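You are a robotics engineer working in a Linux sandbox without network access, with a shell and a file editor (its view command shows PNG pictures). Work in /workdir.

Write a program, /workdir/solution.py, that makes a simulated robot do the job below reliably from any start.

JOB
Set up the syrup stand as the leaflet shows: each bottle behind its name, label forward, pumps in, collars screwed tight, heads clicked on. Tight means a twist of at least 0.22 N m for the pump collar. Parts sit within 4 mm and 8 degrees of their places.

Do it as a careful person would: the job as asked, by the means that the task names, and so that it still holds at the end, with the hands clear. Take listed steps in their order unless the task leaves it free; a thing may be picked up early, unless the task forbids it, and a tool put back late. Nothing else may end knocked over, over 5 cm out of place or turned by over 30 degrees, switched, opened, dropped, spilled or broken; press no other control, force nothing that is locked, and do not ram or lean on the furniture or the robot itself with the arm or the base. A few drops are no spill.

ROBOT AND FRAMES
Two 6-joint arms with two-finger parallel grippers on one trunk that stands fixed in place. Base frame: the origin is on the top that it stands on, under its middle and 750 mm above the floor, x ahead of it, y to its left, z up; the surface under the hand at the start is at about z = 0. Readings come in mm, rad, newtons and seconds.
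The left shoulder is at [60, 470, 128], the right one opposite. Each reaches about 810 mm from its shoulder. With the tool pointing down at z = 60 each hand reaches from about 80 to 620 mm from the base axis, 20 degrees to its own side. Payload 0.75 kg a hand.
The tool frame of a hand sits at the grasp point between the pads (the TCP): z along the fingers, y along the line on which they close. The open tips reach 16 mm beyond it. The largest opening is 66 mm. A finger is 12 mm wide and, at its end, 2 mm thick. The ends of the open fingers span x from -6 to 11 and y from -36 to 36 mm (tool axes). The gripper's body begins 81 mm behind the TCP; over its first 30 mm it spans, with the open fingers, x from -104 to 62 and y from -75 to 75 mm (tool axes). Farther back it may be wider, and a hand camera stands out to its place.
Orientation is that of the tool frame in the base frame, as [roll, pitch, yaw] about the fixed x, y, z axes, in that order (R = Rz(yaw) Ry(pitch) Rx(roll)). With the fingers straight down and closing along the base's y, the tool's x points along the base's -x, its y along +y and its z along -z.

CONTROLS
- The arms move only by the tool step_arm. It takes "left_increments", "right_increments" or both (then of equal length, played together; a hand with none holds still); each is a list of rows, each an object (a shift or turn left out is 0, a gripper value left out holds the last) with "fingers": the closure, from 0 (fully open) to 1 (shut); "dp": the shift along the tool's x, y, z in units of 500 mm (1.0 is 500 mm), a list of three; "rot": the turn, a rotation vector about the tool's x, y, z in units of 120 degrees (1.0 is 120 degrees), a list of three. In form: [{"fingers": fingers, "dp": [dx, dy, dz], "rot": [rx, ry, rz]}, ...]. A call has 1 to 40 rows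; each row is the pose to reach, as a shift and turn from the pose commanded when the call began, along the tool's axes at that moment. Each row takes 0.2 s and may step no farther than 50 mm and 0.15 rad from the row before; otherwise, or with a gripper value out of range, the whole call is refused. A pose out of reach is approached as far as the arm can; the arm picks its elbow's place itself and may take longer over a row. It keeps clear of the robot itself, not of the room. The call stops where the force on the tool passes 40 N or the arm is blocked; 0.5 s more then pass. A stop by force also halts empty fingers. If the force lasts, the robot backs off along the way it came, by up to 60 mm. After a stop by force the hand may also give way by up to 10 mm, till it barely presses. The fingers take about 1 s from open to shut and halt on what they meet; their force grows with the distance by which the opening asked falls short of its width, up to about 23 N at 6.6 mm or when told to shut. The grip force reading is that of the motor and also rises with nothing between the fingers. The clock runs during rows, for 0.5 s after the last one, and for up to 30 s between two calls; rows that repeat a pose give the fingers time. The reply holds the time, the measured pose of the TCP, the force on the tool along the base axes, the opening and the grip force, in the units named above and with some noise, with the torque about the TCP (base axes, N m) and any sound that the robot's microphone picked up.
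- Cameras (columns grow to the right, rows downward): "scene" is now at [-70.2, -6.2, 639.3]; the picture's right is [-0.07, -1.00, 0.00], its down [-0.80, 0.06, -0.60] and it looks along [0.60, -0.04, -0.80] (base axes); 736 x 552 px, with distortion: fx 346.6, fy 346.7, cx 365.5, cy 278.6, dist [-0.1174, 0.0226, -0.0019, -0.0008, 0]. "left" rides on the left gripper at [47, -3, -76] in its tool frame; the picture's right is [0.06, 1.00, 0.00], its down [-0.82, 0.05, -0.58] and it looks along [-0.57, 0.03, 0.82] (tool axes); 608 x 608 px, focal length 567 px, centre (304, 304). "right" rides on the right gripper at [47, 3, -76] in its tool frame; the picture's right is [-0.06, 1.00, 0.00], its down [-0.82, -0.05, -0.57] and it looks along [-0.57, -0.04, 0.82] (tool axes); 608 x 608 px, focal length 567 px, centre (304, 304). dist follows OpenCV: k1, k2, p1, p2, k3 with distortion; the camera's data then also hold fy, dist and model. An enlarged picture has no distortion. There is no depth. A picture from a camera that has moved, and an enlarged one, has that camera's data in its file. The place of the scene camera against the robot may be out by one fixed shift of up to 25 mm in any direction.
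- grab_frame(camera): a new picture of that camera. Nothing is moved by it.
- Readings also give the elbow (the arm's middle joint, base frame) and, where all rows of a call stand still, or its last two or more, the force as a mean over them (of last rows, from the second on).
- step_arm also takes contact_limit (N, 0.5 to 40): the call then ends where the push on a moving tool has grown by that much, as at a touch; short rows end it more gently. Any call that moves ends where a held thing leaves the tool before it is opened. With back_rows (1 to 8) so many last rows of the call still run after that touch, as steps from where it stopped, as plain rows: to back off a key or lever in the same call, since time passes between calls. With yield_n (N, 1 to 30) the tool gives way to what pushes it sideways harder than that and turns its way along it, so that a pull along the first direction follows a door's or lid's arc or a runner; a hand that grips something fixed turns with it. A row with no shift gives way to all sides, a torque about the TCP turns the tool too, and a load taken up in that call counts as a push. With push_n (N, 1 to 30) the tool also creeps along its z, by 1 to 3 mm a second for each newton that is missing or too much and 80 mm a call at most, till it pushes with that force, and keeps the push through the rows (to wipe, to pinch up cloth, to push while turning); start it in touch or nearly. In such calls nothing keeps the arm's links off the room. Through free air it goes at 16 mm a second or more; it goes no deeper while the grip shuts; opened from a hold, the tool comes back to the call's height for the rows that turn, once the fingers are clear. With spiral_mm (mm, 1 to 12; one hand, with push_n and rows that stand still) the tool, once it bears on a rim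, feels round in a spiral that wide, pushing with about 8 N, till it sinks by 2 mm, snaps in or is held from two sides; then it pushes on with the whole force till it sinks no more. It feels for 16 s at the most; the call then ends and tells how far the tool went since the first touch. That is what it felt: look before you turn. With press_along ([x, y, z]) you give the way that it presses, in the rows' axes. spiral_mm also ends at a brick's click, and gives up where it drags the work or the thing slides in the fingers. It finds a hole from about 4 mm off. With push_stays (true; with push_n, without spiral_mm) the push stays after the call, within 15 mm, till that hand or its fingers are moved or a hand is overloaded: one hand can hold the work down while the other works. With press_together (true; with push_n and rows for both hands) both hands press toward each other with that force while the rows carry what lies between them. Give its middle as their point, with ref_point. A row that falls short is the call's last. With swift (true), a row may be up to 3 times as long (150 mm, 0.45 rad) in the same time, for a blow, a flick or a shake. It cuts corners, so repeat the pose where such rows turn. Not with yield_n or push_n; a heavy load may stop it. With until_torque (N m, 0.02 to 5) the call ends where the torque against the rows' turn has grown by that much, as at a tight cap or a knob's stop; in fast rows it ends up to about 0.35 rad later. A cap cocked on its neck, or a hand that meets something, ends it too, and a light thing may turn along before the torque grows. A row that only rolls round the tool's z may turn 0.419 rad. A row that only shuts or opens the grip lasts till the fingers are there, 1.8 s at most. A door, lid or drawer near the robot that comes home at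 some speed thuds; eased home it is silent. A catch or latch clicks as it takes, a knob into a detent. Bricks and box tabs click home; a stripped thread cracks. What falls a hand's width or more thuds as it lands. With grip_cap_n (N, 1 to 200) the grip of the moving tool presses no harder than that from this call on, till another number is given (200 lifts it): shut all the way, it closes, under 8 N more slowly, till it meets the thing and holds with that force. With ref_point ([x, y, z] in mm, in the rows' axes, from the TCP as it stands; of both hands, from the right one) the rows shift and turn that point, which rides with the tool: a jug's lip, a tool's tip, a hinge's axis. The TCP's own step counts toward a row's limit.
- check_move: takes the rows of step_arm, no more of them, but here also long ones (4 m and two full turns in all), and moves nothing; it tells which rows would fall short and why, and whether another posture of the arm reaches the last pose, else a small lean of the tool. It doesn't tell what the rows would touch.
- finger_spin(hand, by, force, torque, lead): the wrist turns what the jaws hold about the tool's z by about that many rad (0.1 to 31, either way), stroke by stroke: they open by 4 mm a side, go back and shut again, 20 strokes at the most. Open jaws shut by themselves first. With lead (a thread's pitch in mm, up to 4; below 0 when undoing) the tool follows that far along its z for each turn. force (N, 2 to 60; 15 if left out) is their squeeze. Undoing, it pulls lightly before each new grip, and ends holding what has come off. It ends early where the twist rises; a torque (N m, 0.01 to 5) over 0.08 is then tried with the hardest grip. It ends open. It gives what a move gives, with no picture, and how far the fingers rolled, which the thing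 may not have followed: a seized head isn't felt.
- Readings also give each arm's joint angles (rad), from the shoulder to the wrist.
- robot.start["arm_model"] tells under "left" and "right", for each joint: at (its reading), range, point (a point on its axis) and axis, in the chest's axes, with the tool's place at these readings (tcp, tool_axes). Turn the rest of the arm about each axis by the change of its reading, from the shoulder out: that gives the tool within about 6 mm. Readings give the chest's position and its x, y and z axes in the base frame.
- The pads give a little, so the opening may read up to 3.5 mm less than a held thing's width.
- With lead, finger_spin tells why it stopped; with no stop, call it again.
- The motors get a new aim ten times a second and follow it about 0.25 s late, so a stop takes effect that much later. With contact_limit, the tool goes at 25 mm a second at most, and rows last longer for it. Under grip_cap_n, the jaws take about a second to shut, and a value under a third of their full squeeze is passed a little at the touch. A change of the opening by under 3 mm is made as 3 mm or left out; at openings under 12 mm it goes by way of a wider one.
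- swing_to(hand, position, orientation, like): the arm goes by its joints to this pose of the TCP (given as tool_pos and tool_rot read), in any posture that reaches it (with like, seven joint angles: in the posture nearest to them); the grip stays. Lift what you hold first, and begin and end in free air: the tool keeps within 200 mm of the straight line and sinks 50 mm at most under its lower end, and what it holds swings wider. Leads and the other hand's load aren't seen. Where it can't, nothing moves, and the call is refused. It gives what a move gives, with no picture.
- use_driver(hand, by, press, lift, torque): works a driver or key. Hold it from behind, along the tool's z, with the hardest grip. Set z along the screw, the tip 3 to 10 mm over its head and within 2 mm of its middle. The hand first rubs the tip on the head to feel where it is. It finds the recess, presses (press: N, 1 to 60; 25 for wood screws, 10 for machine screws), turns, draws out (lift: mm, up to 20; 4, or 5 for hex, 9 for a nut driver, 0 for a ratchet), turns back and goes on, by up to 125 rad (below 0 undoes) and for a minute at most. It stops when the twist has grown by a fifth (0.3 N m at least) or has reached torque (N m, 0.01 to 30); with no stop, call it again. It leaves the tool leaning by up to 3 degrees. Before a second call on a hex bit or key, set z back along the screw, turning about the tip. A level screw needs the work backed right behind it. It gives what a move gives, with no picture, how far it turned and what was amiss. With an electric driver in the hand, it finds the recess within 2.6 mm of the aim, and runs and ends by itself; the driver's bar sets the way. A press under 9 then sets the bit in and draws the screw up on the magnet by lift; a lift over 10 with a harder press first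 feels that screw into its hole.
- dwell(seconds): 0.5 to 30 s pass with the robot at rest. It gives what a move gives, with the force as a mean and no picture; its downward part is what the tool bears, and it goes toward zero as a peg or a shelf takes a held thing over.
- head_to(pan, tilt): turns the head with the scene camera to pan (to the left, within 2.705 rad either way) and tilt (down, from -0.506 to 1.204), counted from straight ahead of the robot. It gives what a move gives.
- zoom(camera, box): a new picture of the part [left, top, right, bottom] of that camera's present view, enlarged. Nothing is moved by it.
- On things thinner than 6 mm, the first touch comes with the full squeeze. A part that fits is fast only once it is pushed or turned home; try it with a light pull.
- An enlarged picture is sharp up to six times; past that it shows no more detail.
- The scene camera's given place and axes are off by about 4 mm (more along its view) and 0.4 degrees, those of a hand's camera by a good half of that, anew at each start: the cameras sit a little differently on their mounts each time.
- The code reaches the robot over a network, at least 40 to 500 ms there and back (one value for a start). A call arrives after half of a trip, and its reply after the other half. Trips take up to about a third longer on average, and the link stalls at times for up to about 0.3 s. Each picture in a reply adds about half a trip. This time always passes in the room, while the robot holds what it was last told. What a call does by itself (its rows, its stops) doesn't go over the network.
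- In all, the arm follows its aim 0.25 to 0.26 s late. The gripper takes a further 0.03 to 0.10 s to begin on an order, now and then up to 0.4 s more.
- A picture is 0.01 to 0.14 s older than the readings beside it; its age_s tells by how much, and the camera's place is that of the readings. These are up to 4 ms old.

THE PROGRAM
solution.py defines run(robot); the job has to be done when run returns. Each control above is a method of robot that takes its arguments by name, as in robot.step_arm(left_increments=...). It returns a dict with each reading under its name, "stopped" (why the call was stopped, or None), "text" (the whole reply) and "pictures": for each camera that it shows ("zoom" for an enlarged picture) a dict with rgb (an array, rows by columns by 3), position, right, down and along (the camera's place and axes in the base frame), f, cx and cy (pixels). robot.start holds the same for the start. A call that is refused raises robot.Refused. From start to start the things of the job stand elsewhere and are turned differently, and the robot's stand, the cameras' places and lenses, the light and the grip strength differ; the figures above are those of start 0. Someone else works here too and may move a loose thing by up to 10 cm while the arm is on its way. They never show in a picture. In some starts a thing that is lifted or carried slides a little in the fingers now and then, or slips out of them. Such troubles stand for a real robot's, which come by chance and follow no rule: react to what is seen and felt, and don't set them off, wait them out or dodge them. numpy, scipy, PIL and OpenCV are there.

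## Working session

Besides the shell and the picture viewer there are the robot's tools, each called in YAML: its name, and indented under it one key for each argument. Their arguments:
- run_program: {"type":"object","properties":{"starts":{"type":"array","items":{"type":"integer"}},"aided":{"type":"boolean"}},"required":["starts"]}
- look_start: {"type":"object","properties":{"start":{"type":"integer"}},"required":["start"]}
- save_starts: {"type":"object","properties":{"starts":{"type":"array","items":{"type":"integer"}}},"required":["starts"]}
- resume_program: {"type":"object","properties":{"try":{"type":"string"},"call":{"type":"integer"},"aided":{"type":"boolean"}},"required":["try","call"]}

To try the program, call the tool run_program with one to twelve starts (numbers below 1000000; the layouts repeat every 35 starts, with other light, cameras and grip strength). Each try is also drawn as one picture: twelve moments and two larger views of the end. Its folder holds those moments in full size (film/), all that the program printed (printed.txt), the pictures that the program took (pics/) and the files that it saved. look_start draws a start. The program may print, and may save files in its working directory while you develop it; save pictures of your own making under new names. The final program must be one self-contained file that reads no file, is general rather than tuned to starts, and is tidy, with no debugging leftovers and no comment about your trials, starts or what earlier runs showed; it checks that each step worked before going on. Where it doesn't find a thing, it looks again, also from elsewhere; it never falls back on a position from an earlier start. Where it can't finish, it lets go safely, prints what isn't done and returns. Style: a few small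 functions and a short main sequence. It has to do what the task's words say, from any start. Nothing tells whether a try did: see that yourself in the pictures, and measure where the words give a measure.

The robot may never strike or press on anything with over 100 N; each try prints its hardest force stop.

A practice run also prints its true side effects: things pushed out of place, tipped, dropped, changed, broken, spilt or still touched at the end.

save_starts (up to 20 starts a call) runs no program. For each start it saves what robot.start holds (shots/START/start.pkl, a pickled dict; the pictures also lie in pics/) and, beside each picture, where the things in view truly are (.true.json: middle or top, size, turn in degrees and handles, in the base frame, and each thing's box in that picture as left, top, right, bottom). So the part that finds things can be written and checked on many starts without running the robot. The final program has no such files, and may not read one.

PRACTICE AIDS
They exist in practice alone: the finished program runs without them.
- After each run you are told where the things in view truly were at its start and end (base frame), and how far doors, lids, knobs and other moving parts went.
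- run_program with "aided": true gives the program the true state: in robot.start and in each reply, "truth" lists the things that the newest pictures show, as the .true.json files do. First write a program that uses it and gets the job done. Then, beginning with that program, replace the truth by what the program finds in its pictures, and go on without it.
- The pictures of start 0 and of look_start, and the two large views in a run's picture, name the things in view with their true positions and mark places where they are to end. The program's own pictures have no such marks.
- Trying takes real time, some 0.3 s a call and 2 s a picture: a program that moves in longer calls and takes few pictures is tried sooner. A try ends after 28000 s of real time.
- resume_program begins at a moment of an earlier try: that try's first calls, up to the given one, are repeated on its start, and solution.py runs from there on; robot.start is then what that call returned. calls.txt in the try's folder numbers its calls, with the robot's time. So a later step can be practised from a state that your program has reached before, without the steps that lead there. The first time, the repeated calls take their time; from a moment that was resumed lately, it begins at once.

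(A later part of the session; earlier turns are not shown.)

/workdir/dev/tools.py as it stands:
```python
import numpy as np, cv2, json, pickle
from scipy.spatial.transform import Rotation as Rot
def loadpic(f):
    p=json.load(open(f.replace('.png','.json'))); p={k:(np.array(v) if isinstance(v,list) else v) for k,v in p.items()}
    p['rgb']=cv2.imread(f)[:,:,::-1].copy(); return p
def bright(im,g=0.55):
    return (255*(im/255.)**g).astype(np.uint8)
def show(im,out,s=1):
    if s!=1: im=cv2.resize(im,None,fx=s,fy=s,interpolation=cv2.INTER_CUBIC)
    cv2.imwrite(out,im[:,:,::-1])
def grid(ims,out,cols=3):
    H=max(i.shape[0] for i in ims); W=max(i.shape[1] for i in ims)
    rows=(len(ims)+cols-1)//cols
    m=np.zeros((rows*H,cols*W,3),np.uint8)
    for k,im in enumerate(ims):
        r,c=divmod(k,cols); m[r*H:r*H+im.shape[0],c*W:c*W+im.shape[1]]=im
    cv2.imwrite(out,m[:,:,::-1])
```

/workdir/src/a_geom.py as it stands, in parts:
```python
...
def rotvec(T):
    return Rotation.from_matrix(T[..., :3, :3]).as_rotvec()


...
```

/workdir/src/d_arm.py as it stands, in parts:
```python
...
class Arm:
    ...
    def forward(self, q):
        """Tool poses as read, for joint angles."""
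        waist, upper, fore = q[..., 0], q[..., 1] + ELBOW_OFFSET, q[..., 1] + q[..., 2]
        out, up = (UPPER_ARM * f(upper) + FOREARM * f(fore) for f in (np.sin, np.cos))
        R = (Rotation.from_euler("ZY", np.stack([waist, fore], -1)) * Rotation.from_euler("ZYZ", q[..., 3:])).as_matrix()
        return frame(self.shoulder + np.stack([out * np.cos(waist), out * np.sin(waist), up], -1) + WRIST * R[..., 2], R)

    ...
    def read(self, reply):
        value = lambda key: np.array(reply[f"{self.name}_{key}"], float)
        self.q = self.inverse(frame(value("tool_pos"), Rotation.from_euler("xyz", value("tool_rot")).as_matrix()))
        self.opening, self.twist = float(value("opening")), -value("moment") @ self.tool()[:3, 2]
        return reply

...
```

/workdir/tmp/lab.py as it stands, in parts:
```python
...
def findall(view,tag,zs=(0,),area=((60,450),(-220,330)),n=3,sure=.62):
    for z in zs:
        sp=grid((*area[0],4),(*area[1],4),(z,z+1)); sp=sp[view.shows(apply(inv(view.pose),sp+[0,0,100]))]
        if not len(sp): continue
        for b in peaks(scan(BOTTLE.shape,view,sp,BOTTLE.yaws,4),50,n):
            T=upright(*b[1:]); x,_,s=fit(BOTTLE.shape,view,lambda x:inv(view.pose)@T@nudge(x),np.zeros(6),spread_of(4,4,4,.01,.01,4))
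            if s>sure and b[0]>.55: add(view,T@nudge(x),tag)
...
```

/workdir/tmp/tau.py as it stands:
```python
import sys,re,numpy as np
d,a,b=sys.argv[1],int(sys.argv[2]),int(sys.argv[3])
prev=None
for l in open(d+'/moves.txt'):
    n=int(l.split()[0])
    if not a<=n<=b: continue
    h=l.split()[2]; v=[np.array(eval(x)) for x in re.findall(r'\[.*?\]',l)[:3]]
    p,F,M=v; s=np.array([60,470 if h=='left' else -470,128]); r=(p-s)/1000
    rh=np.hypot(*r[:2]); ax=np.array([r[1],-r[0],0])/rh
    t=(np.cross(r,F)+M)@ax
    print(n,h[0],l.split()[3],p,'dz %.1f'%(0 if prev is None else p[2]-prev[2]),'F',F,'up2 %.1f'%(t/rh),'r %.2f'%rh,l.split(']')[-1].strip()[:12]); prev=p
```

```bash
cd /workdir && cat dev/e12.py; python3 -c "
import pickle
d=pickle.load(open('runs/024_start3/out.pkl','rb'))
print(type(d),len(d)); print(d[0] if isinstance(d,list) else list(d)[:5])
"; grep -n -i -A12 'set_head' runs/022_start22/log.txt | head -120
```

```text
def run(robot):
    robot=Rec(robot); c=Cell(robot); out=[]
    for arm,p,yaw,tilt in ((c.arms[1],(263,5,215),40,20),(c.arms[1],(263,-165,215),40,0),(c.arms[0],(263,5,205),-66,0)):
        c.travel(arm,hand_pose(p,yaw,tilt))
        q0=arm.q-SAG+arm.way*DEAD_BAND; q=q0.copy(); rec=[]
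        scale=np.array([1,2,1.5,1,1,1])/1000*np.array([1,1,-1,1,1,1])
        for d in [10]+[-1]*16+[1]*16+[-3]*5+[3]*5+[0,0]:
            qn=q+d*scale; D=inv(arm.forward(q))@arm.forward(qn); q=qn
            row={"dp": (D[:3, 3] / 500).tolist(), "rot": (rotvec(D) / np.radians(120)).tolist()}
            r=arm.play([row]*2)
            rec.append(np.r_[q,arm.q,r[arm.name+'_ft_force'],r[arm.name+'_moment']])
        out.append(np.array(rec))
    pickle.dump(out,open('out.pkl','wb'))
<class 'list'> 3
[[ 1.24465465e+00  3.54043703e-01  1.17070007e+00 -1.64742051e-01
   1.32044974e+00  5.64536460e-01  1.24192019e+00  3.59613876e-01
   1.18341771e+00 -1.68193434e-01  1.31358822e+00  5.58891888e-01
  -2.90000000e+00 -7.90000000e+00 -3.10000000e+00  4.00000000e-02
  -1.10000000e-01  1.00000000e-02]
 [ 1.24365465e+00  3.52043703e-01  1.17220007e+00 -1.65742051e-01
   1.31944974e+00  5.63536460e-01  1.24160294e+00  3.58800152e-01
   1.18411076e+00 -1.67438780e-01  1.31089826e+00  5.58366246e-01
  -3.50000000e+00 -1.15000000e+01 -4.30000000e+00  1.50000000e-01
  -1.60000000e-01  8.00000000e-02]
 [ 1.24265465e+00  3.50043703e-01  1.17370007e+00 -1.66742051e-01
   1.31844974e+00  5.62536460e-01  1.24187806e+00  3.59055315e-01
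   1.18338467e+00 -1.67497695e-01  1.31140844e+00  5.58565590e-01
  -2.90000000e+00 -7.70000000e+00 -2.90000000e+00  1.50000000e-01
  -1.30000000e-01  2.00000000e-02]
 [ 1.24165465e+00  3.48043703e-01  1.17520007e+00 -1.67742051e-01
   1.31744974e+00  5.61536460e-01  1.24209874e+00  3.59745836e-01
   1.18188454e+00 -1.67306633e-01  1.31446944e+00  5.58609311e-01
  -1.90000000e+00 -8.00000000e+00 -3.90000000e+00  1.40000000e-01
  -1.70000000e-01  4.00000000e-02]
 [ 1.24065465e+00  3.46043703e-01  1.17670007e+00 -1.68742051e-01
   1.31644974e+00  5.60536460e-01  1.24216865e+00  3.60128736e-01
   1.18096154e+00 -1.67303184e-01  1.31501364e+00  5.58587567e-01
  -3.20000000e+00 -9.20000000e+00 -4.20000000e+00  1.40000000e-01
  -1.30000000e-01  5.00000000e-02]
 [ 1.23965465e+00  3.44043703e-01  1.17820007e+00 -1.69742051e-01
   1.31544974e+00  5.59536460e-01  1.24235305e+00  3.60578311e-01
   1.17835472e+00 -1.72164105e-01  1.31778502e+00  5.57732984e-01
  -1.50000000e+00 -4.10000000e+00 -1.60000000e+00 -4.00000000e-02
   1.20000000e-01  0.00000000e+00]
 [ 1.23865465e+00  3.42043703e-01  1.17970007e+00 -1.70742051e-01
   1.31444974e+00  5.58536460e-01  1.24242288e+00  3.60963176e-01
   1.17742837e+00 -1.72160150e-01  1.31833046e+00  5.57708196e-01
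  -2.20000000e+00 -6.80000000e+00 -3.50000000e+00  1.20000000e-01
   4.00000000e-02  0.00000000e+00]
 [ 1.23765465e+00  3.40043703e-01  1.18120007e+00 -1.71742051e-01
   1.31344974e+00  5.57536460e-01  1.24111842e+00  3.60097535e-01
   1.17909513e+00 -1.71821781e-01  1.31731803e+00  5.56523025e-01
  -2.10000000e+00 -4.10000000e+00 -2.20000000e+00  6.00000000e-02
   2.00000000e-02 -1.00000000e-02]
 [ 1.23665465e+00  3.38043703e-01  1.18270007e+00 -1.72742051e-01
   1.31244974e+00  5.56536460e-01  1.23889511e+00  3.60762395e-01
   1.17839499e+00 -1.71056490e-01  1.31337006e+00  5.54215240e-01
   2.00000000e+00  6.40000000e+00  2.90000000e+00 -1.40000000e-01
   1.50000000e-01 -7.00000000e-02]
 [ 1.23565465e+00  3.36043703e-01  1.18420007e+00 -1.73742051e-01
   1.31144974e+00  5.55536460e-01  1.23800588e+00  3.60891428e-01
   1.17852972e+00 -1.70809527e-01  1.31295895e+00  5.53355908e-01
   2.90000000e+00  8.00000000e+00  4.20000000e+00 -1.90000000e-01
   1.00000000e-01 -4.00000000e-02]
 [ 1.23465465e+00  3.34043703e-01  1.18570007e+00 -1.74742051e-01
   1.31044974e+00  5.54536460e-01  1.23725046e+00  3.60559005e-01
   1.17837477e+00 -1.70567753e-01  1.31331099e+00  5.52500821e-01
   2.00000000e+00  5.50000000e+00  2.00000000e+00 -3.00000000e-02
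   5.00000000e-02 -2.00000000e-02]
 [ 1.23365465e+00  3.32043703e-01  1.18720007e+00 -1.75742051e-01
   1.30944974e+00  5.53536460e-01  1.23601448e+00  3.60089673e-01
   1.17909754e+00 -1.70218967e-01  1.31285174e+00  5.51286222e-01
   1.80000000e+00  7.10000000e+00  1.20000000e+00 -1.00000000e-02
   5.00000000e-02  0.00000000e+00]
 [ 1.23265465e+00  3.30043703e-01  1.18870007e+00 -1.76742051e-01
   1.30844974e+00  5.52536460e-01  1.23316520e+00  3.60049353e-01
   1.17959554e+00 -1.71667136e-01  1.31091440e+00  5.47148967e-01
   3.60000000e+00  9.60000000e+00  4.10000000e+00 -1.70000000e-01
   1.20000000e-01 -4.00000000e-02]
 [ 1.23165465e+00  3.28043703e-01  1.19020007e+00 -1.77742051e-01
   1.30744974e+00  5.51536460e-01  1.23322609e+00  3.59131275e-01
   1.18234272e+00 -1.71768387e-01  1.30912259e+00  5.47534527e-01
   3.60000000e+00  1.05000000e+01  3.20000000e+00 -1.60000000e-01
   1.40000000e-01 -4.00000000e-02]
 [ 1.23065465e+00  3.26043703e-01  1.19170007e+00 -1.78742051e-01
   1.30644974e+00  5.50536460e-01  1.23198816e+00  3.58672154e-01
   1.18304919e+00 -1.71416742e-01  1.30866759e+00  5.46315973e-01
   2.20000000e+00  6.90000000e+00  1.30000000e+00 -1.00000000e-02
   5.00000000e-02 -4.00000000e-02]
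 [ 1.22965465e+00  3.24043703e-01  1.19320007e+00 -1.79742051e-01
   1.30544974e+00  5.49536460e-01  1.23192915e+00  3.59158680e-01
   1.18742337e+00 -1.79071821e-01  1.30589161e+00  5.46247222e-01
   3.90000000e+00  1.45000000e+01  3.50000000e+00 -1.30000000e-01
   1.40000000e-01 -1.00000000e-02]
 [ 1.22865465e+00  3.22043703e-01  1.19470007e+00 -1.80742051e-01
   1.30444974e+00  5.48536460e-01  1.23185711e+00  3.58799582e-01
   1.18764250e+00 -1.79044090e-01  1.30601652e+00  5.46147964e-01
   3.90000000e+00  1.05000000e+01  1.60000000e+00  0.00000000e+00
   9.00000000e-02  0.00000000e+00]
 [ 1.22965465e+00  3.24043703e-01  1.19320007e+00 -1.79742051e-01
   1.30544974e+00  5.49536460e-01  1.23244099e+00  3.57424857e-01
   1.18986746e+00 -1.80918612e-01  1.30393500e+00  5.49236357e-01
   2.60000000e+00  8.30000000e+00  1.40000000e+00 -9.00000000e-02
   1.20000000e-01 -1.00000000e-02]
 [ 1.23065465e+00  3.26043703e-01  1.19170007e+00 -1.78742051e-01
   1.30644974e+00  5.50536460e-01  1.23171243e+00  3.57568259e-01
   1.18909120e+00 -1.79550684e-01  1.30492233e+00  5.46188390e-01
   4.20000000e+00  9.50000000e+00  1.60000000e+00 -1.00000000e-01
   1.20000000e-01 -1.00000000e-02]
 [ 1.23165465e+00  3.28043703e-01  1.19020007e+00 -1.77742051e-01
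   1.30744974e+00  5.51536460e-01  1.23143574e+00  3.57349042e-01
   1.18876136e+00 -1.79443219e-01  1.30541318e+00  5.45804749e-01
   3.30000000e+00  6.30000000e+00  7.00000000e-01 -1.80000000e-01
   1.40000000e-01  1.00000000e-02]
 [ 1.23265465e+00  3.30043703e-01  1.18870007e+00 -1.76742051e-01
   1.30844974e+00  5.52536460e-01  1.23261007e+00  3.56484306e-01
   1.18966441e+00 -1.79150679e-01  1.31107390e+00  5.47749070e-01
  -1.50000000e+00 -4.90000000e+00 -4.70000000e+00  1.50000000e-01
  -1.50000000e-01  6.00000000e-02]
 [ 1.23365465e+00  3.32043703e-01  1.18720007e+00 -1.75742051e-01
   1.30944974e+00  5.53536460e-01  1.23193305e+00  3.56097817e-01
   1.18924836e+00 -1.77151342e-01  1.31070337e+00  5.46458449e-01
  -1.30000000e+00 -3.70000000e+00 -3.60000000e+00  1.30000000e-01
  -1.00000000e-01  6.00000000e-02]
 [ 1.23465465e+00  3.34043703e-01  1.18570007e+00 -1.74742051e-01
   1.31044974e+00  5.54536460e-01  1.23246571e+00  3.54964794e-01
   1.19076061e+00 -1.78688186e-01  1.30889359e+00  5.48379979e-01
  -5.00000000e-01 -1.30000000e+00 -1.00000000e+00 -4.00000000e-02
  -3.00000000e-02  1.00000000e-02]
 [ 1.23565465e+00  3.36043703e-01  1.18420007e+00 -1.73742051e-01
   1.31144974e+00  5.55536460e-01  1.23477667e+00  3.55401459e-01
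   1.18875252e+00 -1.78398182e-01  1.31032823e+00  5.50216409e-01
   0.00000000e+00 -1.80000000e+00 -1.70000000e+00 -9.00000000e-02
   0.00000000e+00 -1.00000000e-02]
 [ 1.23665465e+00  3.38043703e-01  1.18270007e+00 -1.72742051e-01
   1.31244974e+00  5.56536460e-01  1.23557462e+00  3.56171366e-01
   1.18690303e+00 -1.79154481e-01  1.31188797e+00  5.52865589e-01
  -2.00000000e+00 -8.40000000e+00 -4.70000000e+00  1.50000000e-01
  -1.50000000e-01  5.00000000e-02]
 [ 1.23765465e+00  3.40043703e-01  1.18120007e+00 -1.71742051e-01
   1.31344974e+00  5.57536460e-01  1.23489901e+00  3.55770287e-01
   1.18684646e+00 -1.77176232e-01  1.31116947e+00  5.51642423e-01
  -2.70000000e+00 -7.10000000e+00 -2.10000000e+00 -5.00000000e-02
  -6.00000000e-02 -1.00000000e-02]
 [ 1.23865465e+00  3.42043703e-01  1.17970007e+00 -1.70742051e-01
   1.31444974e+00  5.58536460e-01  1.23758181e+00  3.56552093e-01
   1.18631227e+00 -1.77963908e-01  1.31139945e+00  5.54418701e-01
  -9.00000000e-01 -4.90000000e+00 -2.20000000e+00 -1.00000000e-02
  -7.00000000e-02  1.00000000e-02]
 [ 1.23965465e+00  3.44043703e-01  1.17820007e+00 -1.69742051e-01
   1.31544974e+00  5.59536460e-01  1.23730574e+00  3.56512066e-01
   1.18603705e+00 -1.76399454e-01  1.31078421e+00  5.54646467e-01
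  -2.20000000e+00 -5.30000000e+00 -1.40000000e+00 -1.10000000e-01
   1.00000000e-02 -1.00000000e-02]
 [ 1.24065465e+00  3.46043703e-01  1.17670007e+00 -1.68742051e-01
   1.31644974e+00  5.60536460e-01  1.23847333e+00  3.58810662e-01
   1.18041800e+00 -1.68704442e-01  1.31539821e+00  5.57025203e-01
  -3.10000000e+00 -1.10000000e+01 -3.90000000e+00  1.80000000e-01
   1.00000000e-02  8.00000000e-02]
 [ 1.24165465e+00  3.48043703e-01  1.17520007e+00 -1.67742051e-01
   1.31744974e+00  5.61536460e-01  1.24045146e+00  3.59207745e-01
   1.18047777e+00 -1.68130042e-01  1.31458267e+00  5.57878648e-01
  -2.50000000e+00 -9.00000000e+00 -4.60000000e+00  1.90000000e-01
   1.00000000e-02  8.00000000e-02]
 [ 1.24265465e+00  3.50043703e-01  1.17370007e+00 -1.66742051e-01
   1.31844974e+00  5.62536460e-01  1.24052173e+00  3.59579167e-01
   1.17990608e+00 -1.68141592e-01  1.31479187e+00  5.57915588e-01
  -1.50000000e+00 -4.90000000e+00  1.00000000e-01 -1.00000000e-02
   1.10000000e-01  4.00000000e-02]
 [ 1.24365465e+00  3.52043703e-01  1.17220007e+00 -1.65742051e-01
   1.31944974e+00  5.63536460e-01  1.24210170e+00  3.60626260e-01
   1.17962774e+00 -1.68632124e-01  1.31429866e+00  5.59658205e-01
  -2.60000000e+00 -8.40000000e+00 -2.70000000e+00  9.00000000e-02
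  -3.00000000e-02  5.00000000e-02]
 [ 1.24465465e+00  3.54043703e-01  1.17070007e+00 -1.64742051e-01
   1.32044974e+00  5.64536460e-01  1.24217158e+00  3.61010261e-01
   1.17870272e+00 -1.68628528e-01  1.31484372e+00  5.59635519e-01
  -2.50000000e+00 -8.50000000e+00 -2.50000000e+00  1.10000000e-01
  -2.00000000e-02  0.00000000e+00]
 [ 1.24165465e+00  3.48043703e-01  1.17520007e+00 -1.67742051e-01
   1.31744974e+00  5.61536460e-01  1.24237648e+00  3.60883457e-01
   1.17889807e+00 -1.68690738e-01  1.31481053e+00  5.59856109e-01
  -2.70000000e+00 -6.20000000e+00 -2.20000000e+00  1.70000000e-01
  -1.00000000e-01  2.00000000e-02]
 [ 1.23865465e+00  3.42043703e-01  1.17970007e+00 -1.70742051e-01
   1.31444974e+00  5.58536460e-01  1.24046759e+00  3.60807555e-01
   1.17766803e+00 -1.70015282e-01  1.31340214e+00  5.59100909e-01
   2.10000000e+00  5.40000000e+00  3.50000000e+00 -1.40000000e-01
   1.50000000e-01 -5.00000000e-02]
 [ 1.23565465e+00  3.36043703e-01  1.18420007e+00 -1.73742051e-01
   1.31144974e+00  5.55536460e-01  1.23866090e+00  3.60700111e-01
   1.17860238e+00 -1.71497652e-01  1.31111425e+00  5.57897934e-01
   2.10000000e+00  5.50000000e+00  1.90000000e+00  5.00000000e-02
   8.00000000e-02 -3.00000000e-02]
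 [ 1.23265465e+00  3.30043703e-01  1.18870007e+00 -1.76742051e-01
   1.30844974e+00  5.52536460e-01  1.23494220e+00  3.59771762e-01
   1.18491931e+00 -1.72500289e-01  1.30863621e+00  5.53655935e-01
   4.20000000e+00  1.08000000e+01  3.50000000e+00 -1.30000000e-01
   1.50000000e-01 -9.00000000e-02]
 [ 1.22965465e+00  3.24043703e-01  1.19320007e+00 -1.79742051e-01
   1.30544974e+00  5.49536460e-01  1.23466368e+00  3.59633657e-01
   1.18546709e+00 -1.79241511e-01  1.30870220e+00  5.51439489e-01
   2.70000000e+00  8.70000000e+00  2.00000000e+00  5.00000000e-02
   1.20000000e-01 -7.00000000e-02]
 [ 1.23265465e+00  3.30043703e-01  1.18870007e+00 -1.76742051e-01
   1.30844974e+00  5.52536460e-01  1.23509309e+00  3.58266672e-01
   1.18790610e+00 -1.82221258e-01  1.30587595e+00  5.53767740e-01
   3.10000000e+00  1.11000000e+01  4.00000000e+00 -1.50000000e-01
   1.40000000e-01 -1.00000000e-02]
 [ 1.23565465e+00  3.36043703e-01  1.18420007e+00 -1.73742051e-01
   1.31144974e+00  5.55536460e-01  1.23512654e+00  3.58847878e-01
   1.18612627e+00 -1.80283759e-01  1.31064304e+00  5.54004476e-01
  -3.00000000e-01 -1.10000000e+00 -1.90000000e+00  1.20000000e-01
  -7.00000000e-02  0.00000000e+00]
 [ 1.23865465e+00  3.42043703e-01  1.17970007e+00 -1.70742051e-01
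   1.31444974e+00  5.58536460e-01  1.23866517e+00  3.60249607e-01
   1.18341151e+00 -1.79812815e-01  1.31289058e+00  5.56990570e-01
  -6.00000000e-01 -3.20000000e+00 -2.10000000e+00  8.00000000e-02
  -1.00000000e-01  2.00000000e-02]
 [ 1.24165465e+00  3.48043703e-01  1.17520007e+00 -1.67742051e-01
   1.31744974e+00  5.61536460e-01  1.23832681e+00  3.59591970e-01
   1.18387848e+00 -1.70605133e-01  1.31225080e+00  5.58062425e-01
  -2.00000000e+00 -6.70000000e+00 -2.40000000e+00  2.00000000e-02
  -1.00000000e-01  1.00000000e-02]
 [ 1.24465465e+00  3.54043703e-01  1.17070007e+00 -1.64742051e-01
   1.32044974e+00  5.64536460e-01  1.24096879e+00  3.66630716e-01
   1.17352481e+00 -1.65911718e-01  1.32100266e+00  5.59824359e-01
  -2.60000000e+00 -8.10000000e+00 -4.30000000e+00  1.00000000e-01
  -1.20000000e-01  7.00000000e-02]
 [ 1.24465465e+00  3.54043703e-01  1.17070007e+00 -1.64742051e-01
   1.32044974e+00  5.64536460e-01  1.24177976e+00  3.67175452e-01
   1.17234612e+00 -1.67549934e-01  1.32262640e+00  5.62789865e-01
  -3.10000000e+00 -1.02000000e+01 -4.10000000e+00  1.80000000e-01
  -1.40000000e-01  5.00000000e-02]
 [ 1.24465465e+00  3.54043703e-01  1.17070007e+00 -1.64742051e-01
   1.32044974e+00  5.64536460e-01  1.24184945e+00  3.67561583e-01
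   1.17141563e+00 -1.67546538e-01  1.32317476e+00  5.62767067e-01
  -3.30000000e+00 -8.20000000e+00 -3.20000000e+00  1.30000000e-01
  -1.50000000e-01  3.00000000e-02]]
347:== #631 t1064 set_head 85
348-   #631 t1064 PICK head (272.9 -354.0 0.0 yaw -98 lean 0.0) cost 27
349-   #634 t1080 travel right (270.5 -372.5 63.6 yaw -98 tilt 20)
350-    #635 t1080 locate o098_head (273.3 -354.4 -1.0 yaw -94 lean 0.0) moved [ 0.4 -0.3 -1.1] [0.  0.  3.9] sup 0.92
351-     #639 t1086 creep 3 left -0.1  off [ 0.2 -0.9 -0.4] [0.4, -1.0, 3.9]
352-    #640 t1086 locate o099_head (273.1 -354.3 -0.2 yaw -94 lean 0.0) moved [-0.2  0.   0.8] [-0. -0. -0.] sup 0.91
353-     #641 t1088 settle 1 [-0.5 -0.1  0.1]
354-    #644 t1091 locate o100_head (273.1 -354.5 43.8 yaw -94 lean 1.1) moved [-0.2  0.  -0.6] [ 0.1 -1.  -0. ] sup 0.85
355-   #644 t1091 PICKED head right open 23.9 grip pt [ 0.2 -0.3 10.1]
356-   #646 t1108 travel right (224.9 -8.8 232.9 yaw 179 tilt 21)
357-    #647 t1108 locate o101_head (226.0 -11.0 209.2 yaw 180 lean 0.5) moved [ 0.1 -0.   0.6] [ 0.1  0.3 -0. ] sup 0.84
358-    #647 t1108 locate o102_collar (263.3 -10.4 131.8 yaw -0 lean 0.4) moved [ 0.1 -1.2 -0.2] [-0. -0.  0.] sup 0.85
359-     #652 t1115 settle 4 [1.5 1.2 1.3]
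```

```bash
cd /workdir && cat > tmp/kp.py <<'E'
import pickle,sys,numpy as np
np.set_printoptions(suppress=True,precision=2,linewidth=200)
src=open('src/a_geom.py').read()+open('src/b_shapes.py').read()+open('src/c_fit.py').read()+open('src/d_arm.py').read()
exec(src)
class A(Arm):
    def __init__(s,side): s.shoulder=np.array([60,side*470,128.])
def jac(a,q):
    T=a.forward(q); Ts=a.forward(q+1e-5*np.eye(6))
    return np.c_[(Ts-T)[:,:3,3]/1000,rotvec(Ts@inv(T))]/1e-5
for d in ('3','22'):
    out=pickle.load(open('runs/024_start%s/out.pkl'%d,'rb'))
    for rec,side in zip(out,(-1,-1,1)):
        a=A(side); tau=np.array([jac(a,r[6:12])@r[12:] for r in rec]); e=rec[:,6:12]-rec[:,:6]
        res=[]
        for j in range(6):
            k,c=np.polyfit(e[:,j],tau[:,j],1); res.append((k,np.std(tau[:,j]-k*e[:,j]-c),tau[:,j].min(),tau[:,j].max(),np.ptp(e[:,j])*1000))
        res=np.array(res); print(d,side,'kp',res[:,0],'noise',res[:,1]); print('      min',res[:,2],'max',res[:,3],'ptp e',res[:,4])
        if side==-1 and d=='3': print(np.c_[e[:34:2,:3]*1000,tau[:34:2,:3]].T)
E
python3 tmp/kp.py; python3 tmp/tau.py runs/022_start22 646 675
```

```text
3 -1 kp [ 102.96  -46.43  320.83    1.96 -217.66   10.57] noise [0.3  0.68 1.37 0.09 1.45 0.03]
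      min [-0.7  -1.28 -3.79 -0.15 -2.9  -0.07] max [1.1  1.83 3.51 0.23 2.34 0.1 ] ptp e [ 8.69 31.19 21.82 16.4  12.43  9.44]
[[-2.73 -0.78  1.51  3.77  2.24  2.6   0.51  1.33  3.2   1.06 -0.04 -2.19 -1.08 -1.07 -2.18 -2.13 -2.48]
 [ 5.57  9.01 14.09 18.92 22.72 26.52 30.01 32.63 36.76 31.52 26.44 20.92 18.13 14.51 12.77  9.54  6.97]
 [12.72  9.68  4.26 -2.27 -4.31 -7.33 -9.1  -8.65 -7.06 -2.61  0.96  5.06  4.2   6.61  3.72  6.21  8.  ]
 [-0.16 -0.11 -0.23 -0.29  0.25  0.13  0.19  0.31  0.29 -0.07 -0.22 -0.02 -0.7  -0.55 -0.63 -0.21 -0.48]
 [ 0.87  0.66  1.23  1.14 -0.78 -0.52 -1.1  -0.07  0.08  0.12  1.83  0.43  1.55  0.73  0.93 -0.42  0.48]
 [ 2.55  2.33  3.07  2.42 -2.05 -1.72 -3.1  -1.74 -2.57 -2.31  2.41  0.64  3.03  1.66  3.27  0.93  2.37]]
3 -1 kp [  12.91  -20.1   276.04   23.44 -218.59    4.18] noise [0.17 0.22 0.68 0.13 0.9  0.02]
      min [-0.41 -0.33 -2.85 -0.33 -1.88 -0.07] max [0.26 0.74 2.88 0.21 1.53 0.06] ptp e [11.32 27.28 23.72 14.1  13.89 10.38]
[[-4.72 -1.51  0.96  2.96  2.95  2.71  3.26  4.32  6.32  4.47  2.7   0.4   0.08 -1.73 -3.66 -2.31 -1.77]
 [ 3.58  8.57 13.03 17.01 19.42 23.34 25.15 25.85 28.63 22.81 18.33 13.92 10.55  6.92  4.26  2.55  5.61]
 [15.69 10.81  6.24  2.92  2.53 -1.08 -1.08 -1.42 -3.6   1.94  5.18  7.67  9.58 11.15 11.86 14.42 12.2 ]
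 [-0.05  0.26  0.24  0.19 -0.1   0.17 -0.41 -0.21  0.04  0.02  0.07 -0.14 -0.3   0.05 -0.17 -0.35 -0.35]
 [ 0.65  0.66  0.41  0.21  0.11 -0.04  0.28 -0.05  0.31  0.26  0.3   0.33  0.36  0.68  0.11  0.24  0.24]
 [ 2.88  1.76  0.59 -0.22 -1.05 -2.19 -1.4  -2.51 -1.93 -1.46  0.4  -0.12  1.05  2.19  1.69  2.02  1.39]]
3 1 kp [ 30.16 -14.59  -3.15  14.86  97.89  -0.16] noise [0.27 0.81 1.86 0.12 1.55 0.03]
      min [-0.87 -1.42 -4.17 -0.37 -3.59 -0.06] max [0.41 2.07 3.49 0.21 2.72 0.05] ptp e [ 8.21 32.65 19.65 16.15 12.52  8.93]
22 -1 kp [ 114.64  -16.21  289.42    6.6  -284.32    4.59] noise [0.34 0.52 1.33 0.11 1.12 0.03]
      min [-0.95 -1.17 -3.09 -0.22 -2.47 -0.06] max [0.84 1.3  3.23 0.2  2.2  0.08] ptp e [ 8.64 30.17 19.24 18.72 13.1   9.28]
22 -1 kp [  18.44   -5.55  278.39   23.77 -194.83    0.26] noise [0.19 0.29 0.89 0.12 0.8  0.02]
      min [-0.44 -0.37 -2.69 -0.33 -1.72 -0.04] max [0.43 0.81 2.47 0.3  1.31 0.04] ptp e [ 8.76 31.51 20.25 12.54 14.77  8.36]
22 1 kp [ 34.01   2.49  36.45  18.09 -30.4    0.16] noise [0.24 0.88 1.8  0.13 1.45 0.02]
      min [-0.45 -1.2  -3.72 -0.23 -3.16 -0.04] max [0.64 1.91 3.21 0.34 2.4  0.04] ptp e [10.13 30.93 18.58 12.   15.76  9.33]
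646 r 32 [215.9   6.3 231. ] dz 0.0 F [ -3.4 -10.9  -3.6] up2 -1.7 r 0.50 23.9 31.0
648 r 8 [254.2   5.4 204.1] dz -26.9 F [0.5 1.3 3.8] up2 3.2 r 0.51 23.9 30.8
649 r 2 [253.    5.5 199.7] dz -4.4 F [0.4 2.1 3. ] up2 2.2 r 0.51 23.9 31.1
650 r 2 [253.9   5.2 199.6] dz -0.1 F [ 0.4  1.4 -2.5] up2 -2.4 r 0.51 23.9 31.5
651 r 2 [252.8   4.6 200.6] dz 1.0 F [ 3.4 11.6  2.1] up2 -0.1 r 0.51 23.9 30.8
652 r 2 [254.9   6.1 203.2] dz 2.6 F [ 3.9 14.2  2.6] up2 -0.0 r 0.51 23.9 31.0
653 r 3 [255.    4.  198.9] dz -4.3 F [-1.3 -6.9 -1.4] up2 0.2 r 0.51 23.9 31.2
654 r 3 [255.6   4.7 198.7] dz -0.2 F [ 1.9  5.8 14.2] up2 12.8 r 0.51 23.9 31.2
655 r 3 [253.6   6.3 197.4] dz -1.3 F [-1.4 -9.2 -4.4] up2 -2.7 r 0.51 23.9 31.1
656 r 2 [253.7   6.2 196.4] dz -1.0 F [0.9 5.6 7.9] up2 6.7 r 0.51 23.9 31.5
657 r 3 [253.8   6.5 193.8] dz -2.6 F [ 0.2 -0.7  8.8] up2 9.1 r 0.51 23.9 30.7
658 r 3 [254.1   6.4 193.1] dz -0.7 F [ 1.   4.8 15.3] up2 14.3 r 0.51 23.9 31.4
659 r 4 [254.1   6.2 187.3] dz -5.8 F [ 0.9  4.8 18. ] up2 17.5 r 0.51 22.3 31.1
660 r 4 [254.2   5.7 187.4] dz 0.1 F [-2.6 -9.   0.7] up2 2.4 r 0.51 22.3 31.0
661 r 8 [251.4   5.1 222. ] dz 34.6 F [ -3.4 -15.  -10.5] up2 -7.2 r 0.51 22.3 31.1
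662 r 6 [217.7   9.2 225. ] dz 3.0 F [ 4.3 18.9 -0.3] up2 -4.5 r 0.50 22.3 31.0
664 r 8 [256.    5.4 210.6] dz -14.4 F [ 3.5 12.1  3.9] up2 1.4 r 0.51 22.3 31.2
665 r 3 [257.8   4.6 210. ] dz -0.6 F [ 0.3 -3.4  1.3] up2 2.1 r 0.51 22.3 31.0
666 r 2 [257.9   4.2 210. ] dz 0.0 F [ -1.9 -10.2  -2.3] up2 -0.2 r 0.51 22.3 30.4
667 r 5 [256.4   5.1 222.4] dz 12.4 F [-2.3 -7.7 -5.1] up2 -3.1 r 0.51 22.3 30.7
668 r 6 [217.5   8.4 227.2] dz 4.8 F [ 2.4 11.1  0.4] up2 -1.3 r 0.50 22.3 31.3
670 r 8 [255.1   5.  198.8] dz -28.4 F [0.3 3.2 2.5] up2 1.6 r 0.51 22.3 30.5
671 r 2 [253.5   7.2 200.2] dz 1.4 F [ -2.3 -11.6  -4.4] up2 -2.3 r 0.51 22.3 31.2
672 r 2 [252.8   6.2 195.8] dz -4.4 F [1.1 2.1 3.2] up2 2.4 r 0.51 22.3 31.5
673 r 2 [255.9   5.4 195. ] dz -0.8 F [-1.3 -1.3  0.7] up2 0.8 r 0.51 22.3 30.9
674 r 2 [252.7   6.3 197.1] dz 2.1 F [ -2.  -10.2  -4.3] up2 -2.5 r 0.51 22.3 30.8
675 r 3 [252.7   6.3 188.3] dz -8.8 F [0.9 6.1 3. ] up2 1.8 r 0.51 22.3 30.8
```

```bash
cd /workdir && cat > tmp/tau2.py <<'E'
import sys,re,glob,numpy as np
np.set_printoptions(suppress=True,precision=1,linewidth=200)
for d in sorted(glob.glob('runs/02[012]*')):
    try: L=open(d+'/moves.txt').readlines()
    except: continue
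    rows=[];prev={}
    for l in L:
        h=l.split()[2]; p,F,M=[np.array(eval(x)) for x in re.findall(r'\[.*?\]',l)[:3]]
        s=np.array([60,470 if h=='left' else -470,128]); r=(p-s)/1000
        rh=np.hypot(*r[:2]); Fr=F[:2]@r[:2]/rh
        op=float(l.split(']')[3].split()[0]); gf=float(l.split(']')[3].split()[1])
        dz=p[2]-prev.get(h,p)[2]; prev[h]=p
        rows.append((int(l.split()[0]),h=='left',rh,r[2],Fr,F[2],F[2]-Fr*r[2]/rh,op,gf,dz,p[2]))
    R=np.array(rows); free=(R[:,8]<5)
    for name,m in (('empty',free),('empty down',free&(R[:,9]<-3)),('bottle down',~free&(abs(R[:,7]-26.5)<1.3)&(R[:,9]<-3)),('pump down',~free&(R[:,7]<14)&(R[:,9]<-3))):
        print(d,name,m.sum(),np.percentile(R[m,6],[0,10,50,90,97,99,100]) if m.any() else '')
    if '022' in d:
        m=free&(R[:,6]>4.5); print(R[m][:,[0,1,2,4,5,6,7,9,10]][:12])
E
python3 tmp/tau2.py
```

```text
runs/022_start1 empty 234 [-5.8 -3.7  0.6  3.8  4.3  4.6  4.9]
runs/022_start1 empty down 93 [-2.6  0.4  3.1  4.2  4.5  4.7  4.9]
runs/022_start1 bottle down 21 [-5.1 -3.2 -0.9 -0.1  8.1  8.2  8.2]
runs/022_start1 pump down 124 [-0.8  0.4  1.5  3.5  4.2  9.6 12.1]
[[128.    1.    0.4   1.6   4.7   4.6  48.   -6.7 141.8]
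 [400.    0.    0.2   1.4   4.1   4.7  51.7  -8.8  19.8]
 [426.    0.    0.3   1.    4.6   4.9  52.1  -9.4  44.3]]
runs/022_start22 empty 231 [-6.2 -3.7  0.9  3.9  4.3  4.6  4.9]
runs/022_start22 empty down 100 [-2.5  0.7  3.3  4.2  4.6  4.6  4.9]
runs/022_start22 bottle down 23 [-5.2 -4.1 -2.  -0.6  2.2  5.1  6.5]
runs/022_start22 pump down 78 [-3.3  0.3  1.4  3.8  4.6  9.6  9.8]
[[ 309.     0.     0.3    1.     4.2    4.6   51.5   -7.9   24.1]
 [ 703.     0.     0.2    0.4    4.7    4.9   55.9   -9.3   32.8]
 [ 771.     0.     0.2    0.     4.6    4.6   55.9 -215.    67.6]
 [ 840.     0.     0.2    1.     4.3    4.6   55.7   -9.4   41.7]
 [ 968.     0.     0.2    0.1    4.6    4.6   55.9   -5.    18.8]]
runs/022_start3 empty 251 [-6.5 -4.6  0.6  4.1  4.7  5.2  5.6]
runs/022_start3 empty down 101 [-2.4  0.4  3.3  4.6  5.1  5.3  5.6]
runs/022_start3 bottle down 40 [-5.5 -3.6 -1.8 -0.4  9.3 10.7 10.8]
runs/022_start3 pump down 70 [-0.2  1.   1.7  4.   6.8  8.1  8.7]
[[ 214.     0.     0.3    0.6    5.     4.9   33.9  -98.6  185.5]
 [ 266.     0.     0.4    1.5    4.7    4.5   33.6  -18.5  171.5]
 [ 354.     0.     0.3    1.1    4.4    4.8   51.5   -8.8   38.8]
 [ 355.     0.     0.3    1.6    5.     5.6   51.5   -9.3   29.5]
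 [ 613.     0.     0.2   -0.4    4.8    4.6   55.4  -13.9   42.9]
 [ 625.     0.     0.2    0.9    4.9    5.3   55.4 -185.2   55.3]
 [ 639.     0.     0.2    1.1    4.2    4.6   55.4 -185.1   54.9]
 [ 642.     0.     0.2    1.2    4.1    4.7   55.4   -8.5   34.9]
 [ 643.     0.     0.2    1.1    4.5    5.1   55.4   -6.4   28.5]
 [ 653.     0.     0.2    0.7    4.3    4.6   55.4 -186.5   54.7]
 [ 655.     0.     0.2    0.3    4.6    4.7   55.4  -12.4   42.3]
 [ 656.     0.     0.2    1.2    4.6    5.2   55.4   -7.6   34.7]]
```

```bash
cd /workdir && cat dev/data.py | head -40; cat tmp/cat.py; python3 tmp/cat.py tmp/b.png 3 1500 runs/022_start1/o002_bottle.jpg runs/022_start1/o003_bottle.jpg runs/022_start1/o009_bottle.jpg runs/022_start1/o016_bottle.jpg runs/022_start1/o019_bottle.jpg runs/022_start1/o023_bottle.jpg
```

```text
import json,glob,pickle,sys,time
sys.path.insert(0,'dev')
from tools import loadpic
for f in ('a_geom','b_shapes','c_fit'): exec(open(f'src/{f}.py').read())
exec(open('dev/rec.py').read().replace("open('log.txt', 'w', buffering=1)","sys.stdout").replace("open('moves.txt', 'w', buffering=1)","None"))
def pose_of(t):
    n=t['name']; c=np.array(t['centre'],float); yaw=wrap(t['yaw']-90)
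    if 'head' in n: c[:2]-=16.5*np.array([np.cos(np.radians(yaw)),np.sin(np.radians(yaw))])
    return c[0],c[1],(124 if n=='dip pump' else 0),yaw
def truth(s):
    out={}
    for t in json.load(open(f'shots/{s%35}/pics/000_scene.true.json'))['things']+json.load(open(f'shots/{s%35}/pics/000_right.true.json'))['things']+json.load(open(f'shots/{s%35}/pics/000_left.true.json'))['things']:
        k={'dip pump':'pump','pump collar':'collar','pump head':'head'}.get(t['name'],'bottle' if t['name'].endswith(' syrup') else None)
        if k and pose_of(t) not in out.setdefault(k,[]): out[k].append(pose_of(t))
    y=np.mean([p[1] for p in out['pump']]); out['rack']=[(383,y,0,0)]; out['stand']=[(263,y+230,0,0)]
    return out
STARTS=(4,5,7,9,10,12,15,20,23,25,28,30)
def views(s):
    d=pickle.load(open(f'runs/019_start{s}/out.pkl','rb')); return {k:View(d[k]) for k in ('all','L','R')}
def peaks(rows,gap,n):
    out=[]
    while len(rows) and len(out)<n:
        b=rows[rows[:,0].argmax()]; out.append(b); rows=rows[norm(rows[:,1:3]-b[1:3],axis=1)>gap]
    return out
def spots(x0,x1,y0,y1,step): return np.mgrid[x0:x1:step,y0:y1:step,0:1].reshape(3,-1).T.astype(float)
import sys, cv2, numpy as np
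def sheet(files, out, cols=3, w=600):
    ims=[]
    for f in files:
        im=cv2.imread(f) if isinstance(f,str) else f
        s=w/max(im.shape[:2])
        im=cv2.resize(im,None,fx=s,fy=s,interpolation=cv2.INTER_AREA if s<1 else cv2.INTER_CUBIC)
        if isinstance(f,str): cv2.putText(im,f.split('/')[-1],(4,16),0,0.5,(0,255,255),1)
        ims.append(im)
    H=max(i.shape[0] for i in ims); W=max(i.shape[1] for i in ims)
    rows=(len(ims)+cols-1)//cols
    m=np.zeros((rows*H,cols*W,3),np.uint8)
    for k,im in enumerate(ims):
        r,c=divmod(k,cols); m[r*H:r*H+im.shape[0],c*W:c*W+im.shape[1]]=im
    cv2.imwrite(out,m)
if __name__=='__main__':
    sheet(sys.argv[4:],sys.argv[1],int(sys.argv[2]),int(sys.argv[3]))
```

View /workdir/tmp/b.png

```text
read_image /workdir/tmp/b.png failed: ret.returncode=1, ret.stderr=b'convert: the picture is 4500x3000 pixels; each side may be at most 4096\n'
```

```bash
cd /workdir && python3 tmp/cat.py tmp/b.png 3 560 runs/022_start1/o002_bottle.jpg runs/022_start1/o003_bottle.jpg runs/022_start1/o009_bottle.jpg runs/022_start1/o016_bottle.jpg runs/022_start1/o019_bottle.jpg runs/022_start1/o023_bottle.jpg
```

```text
(no output)
```

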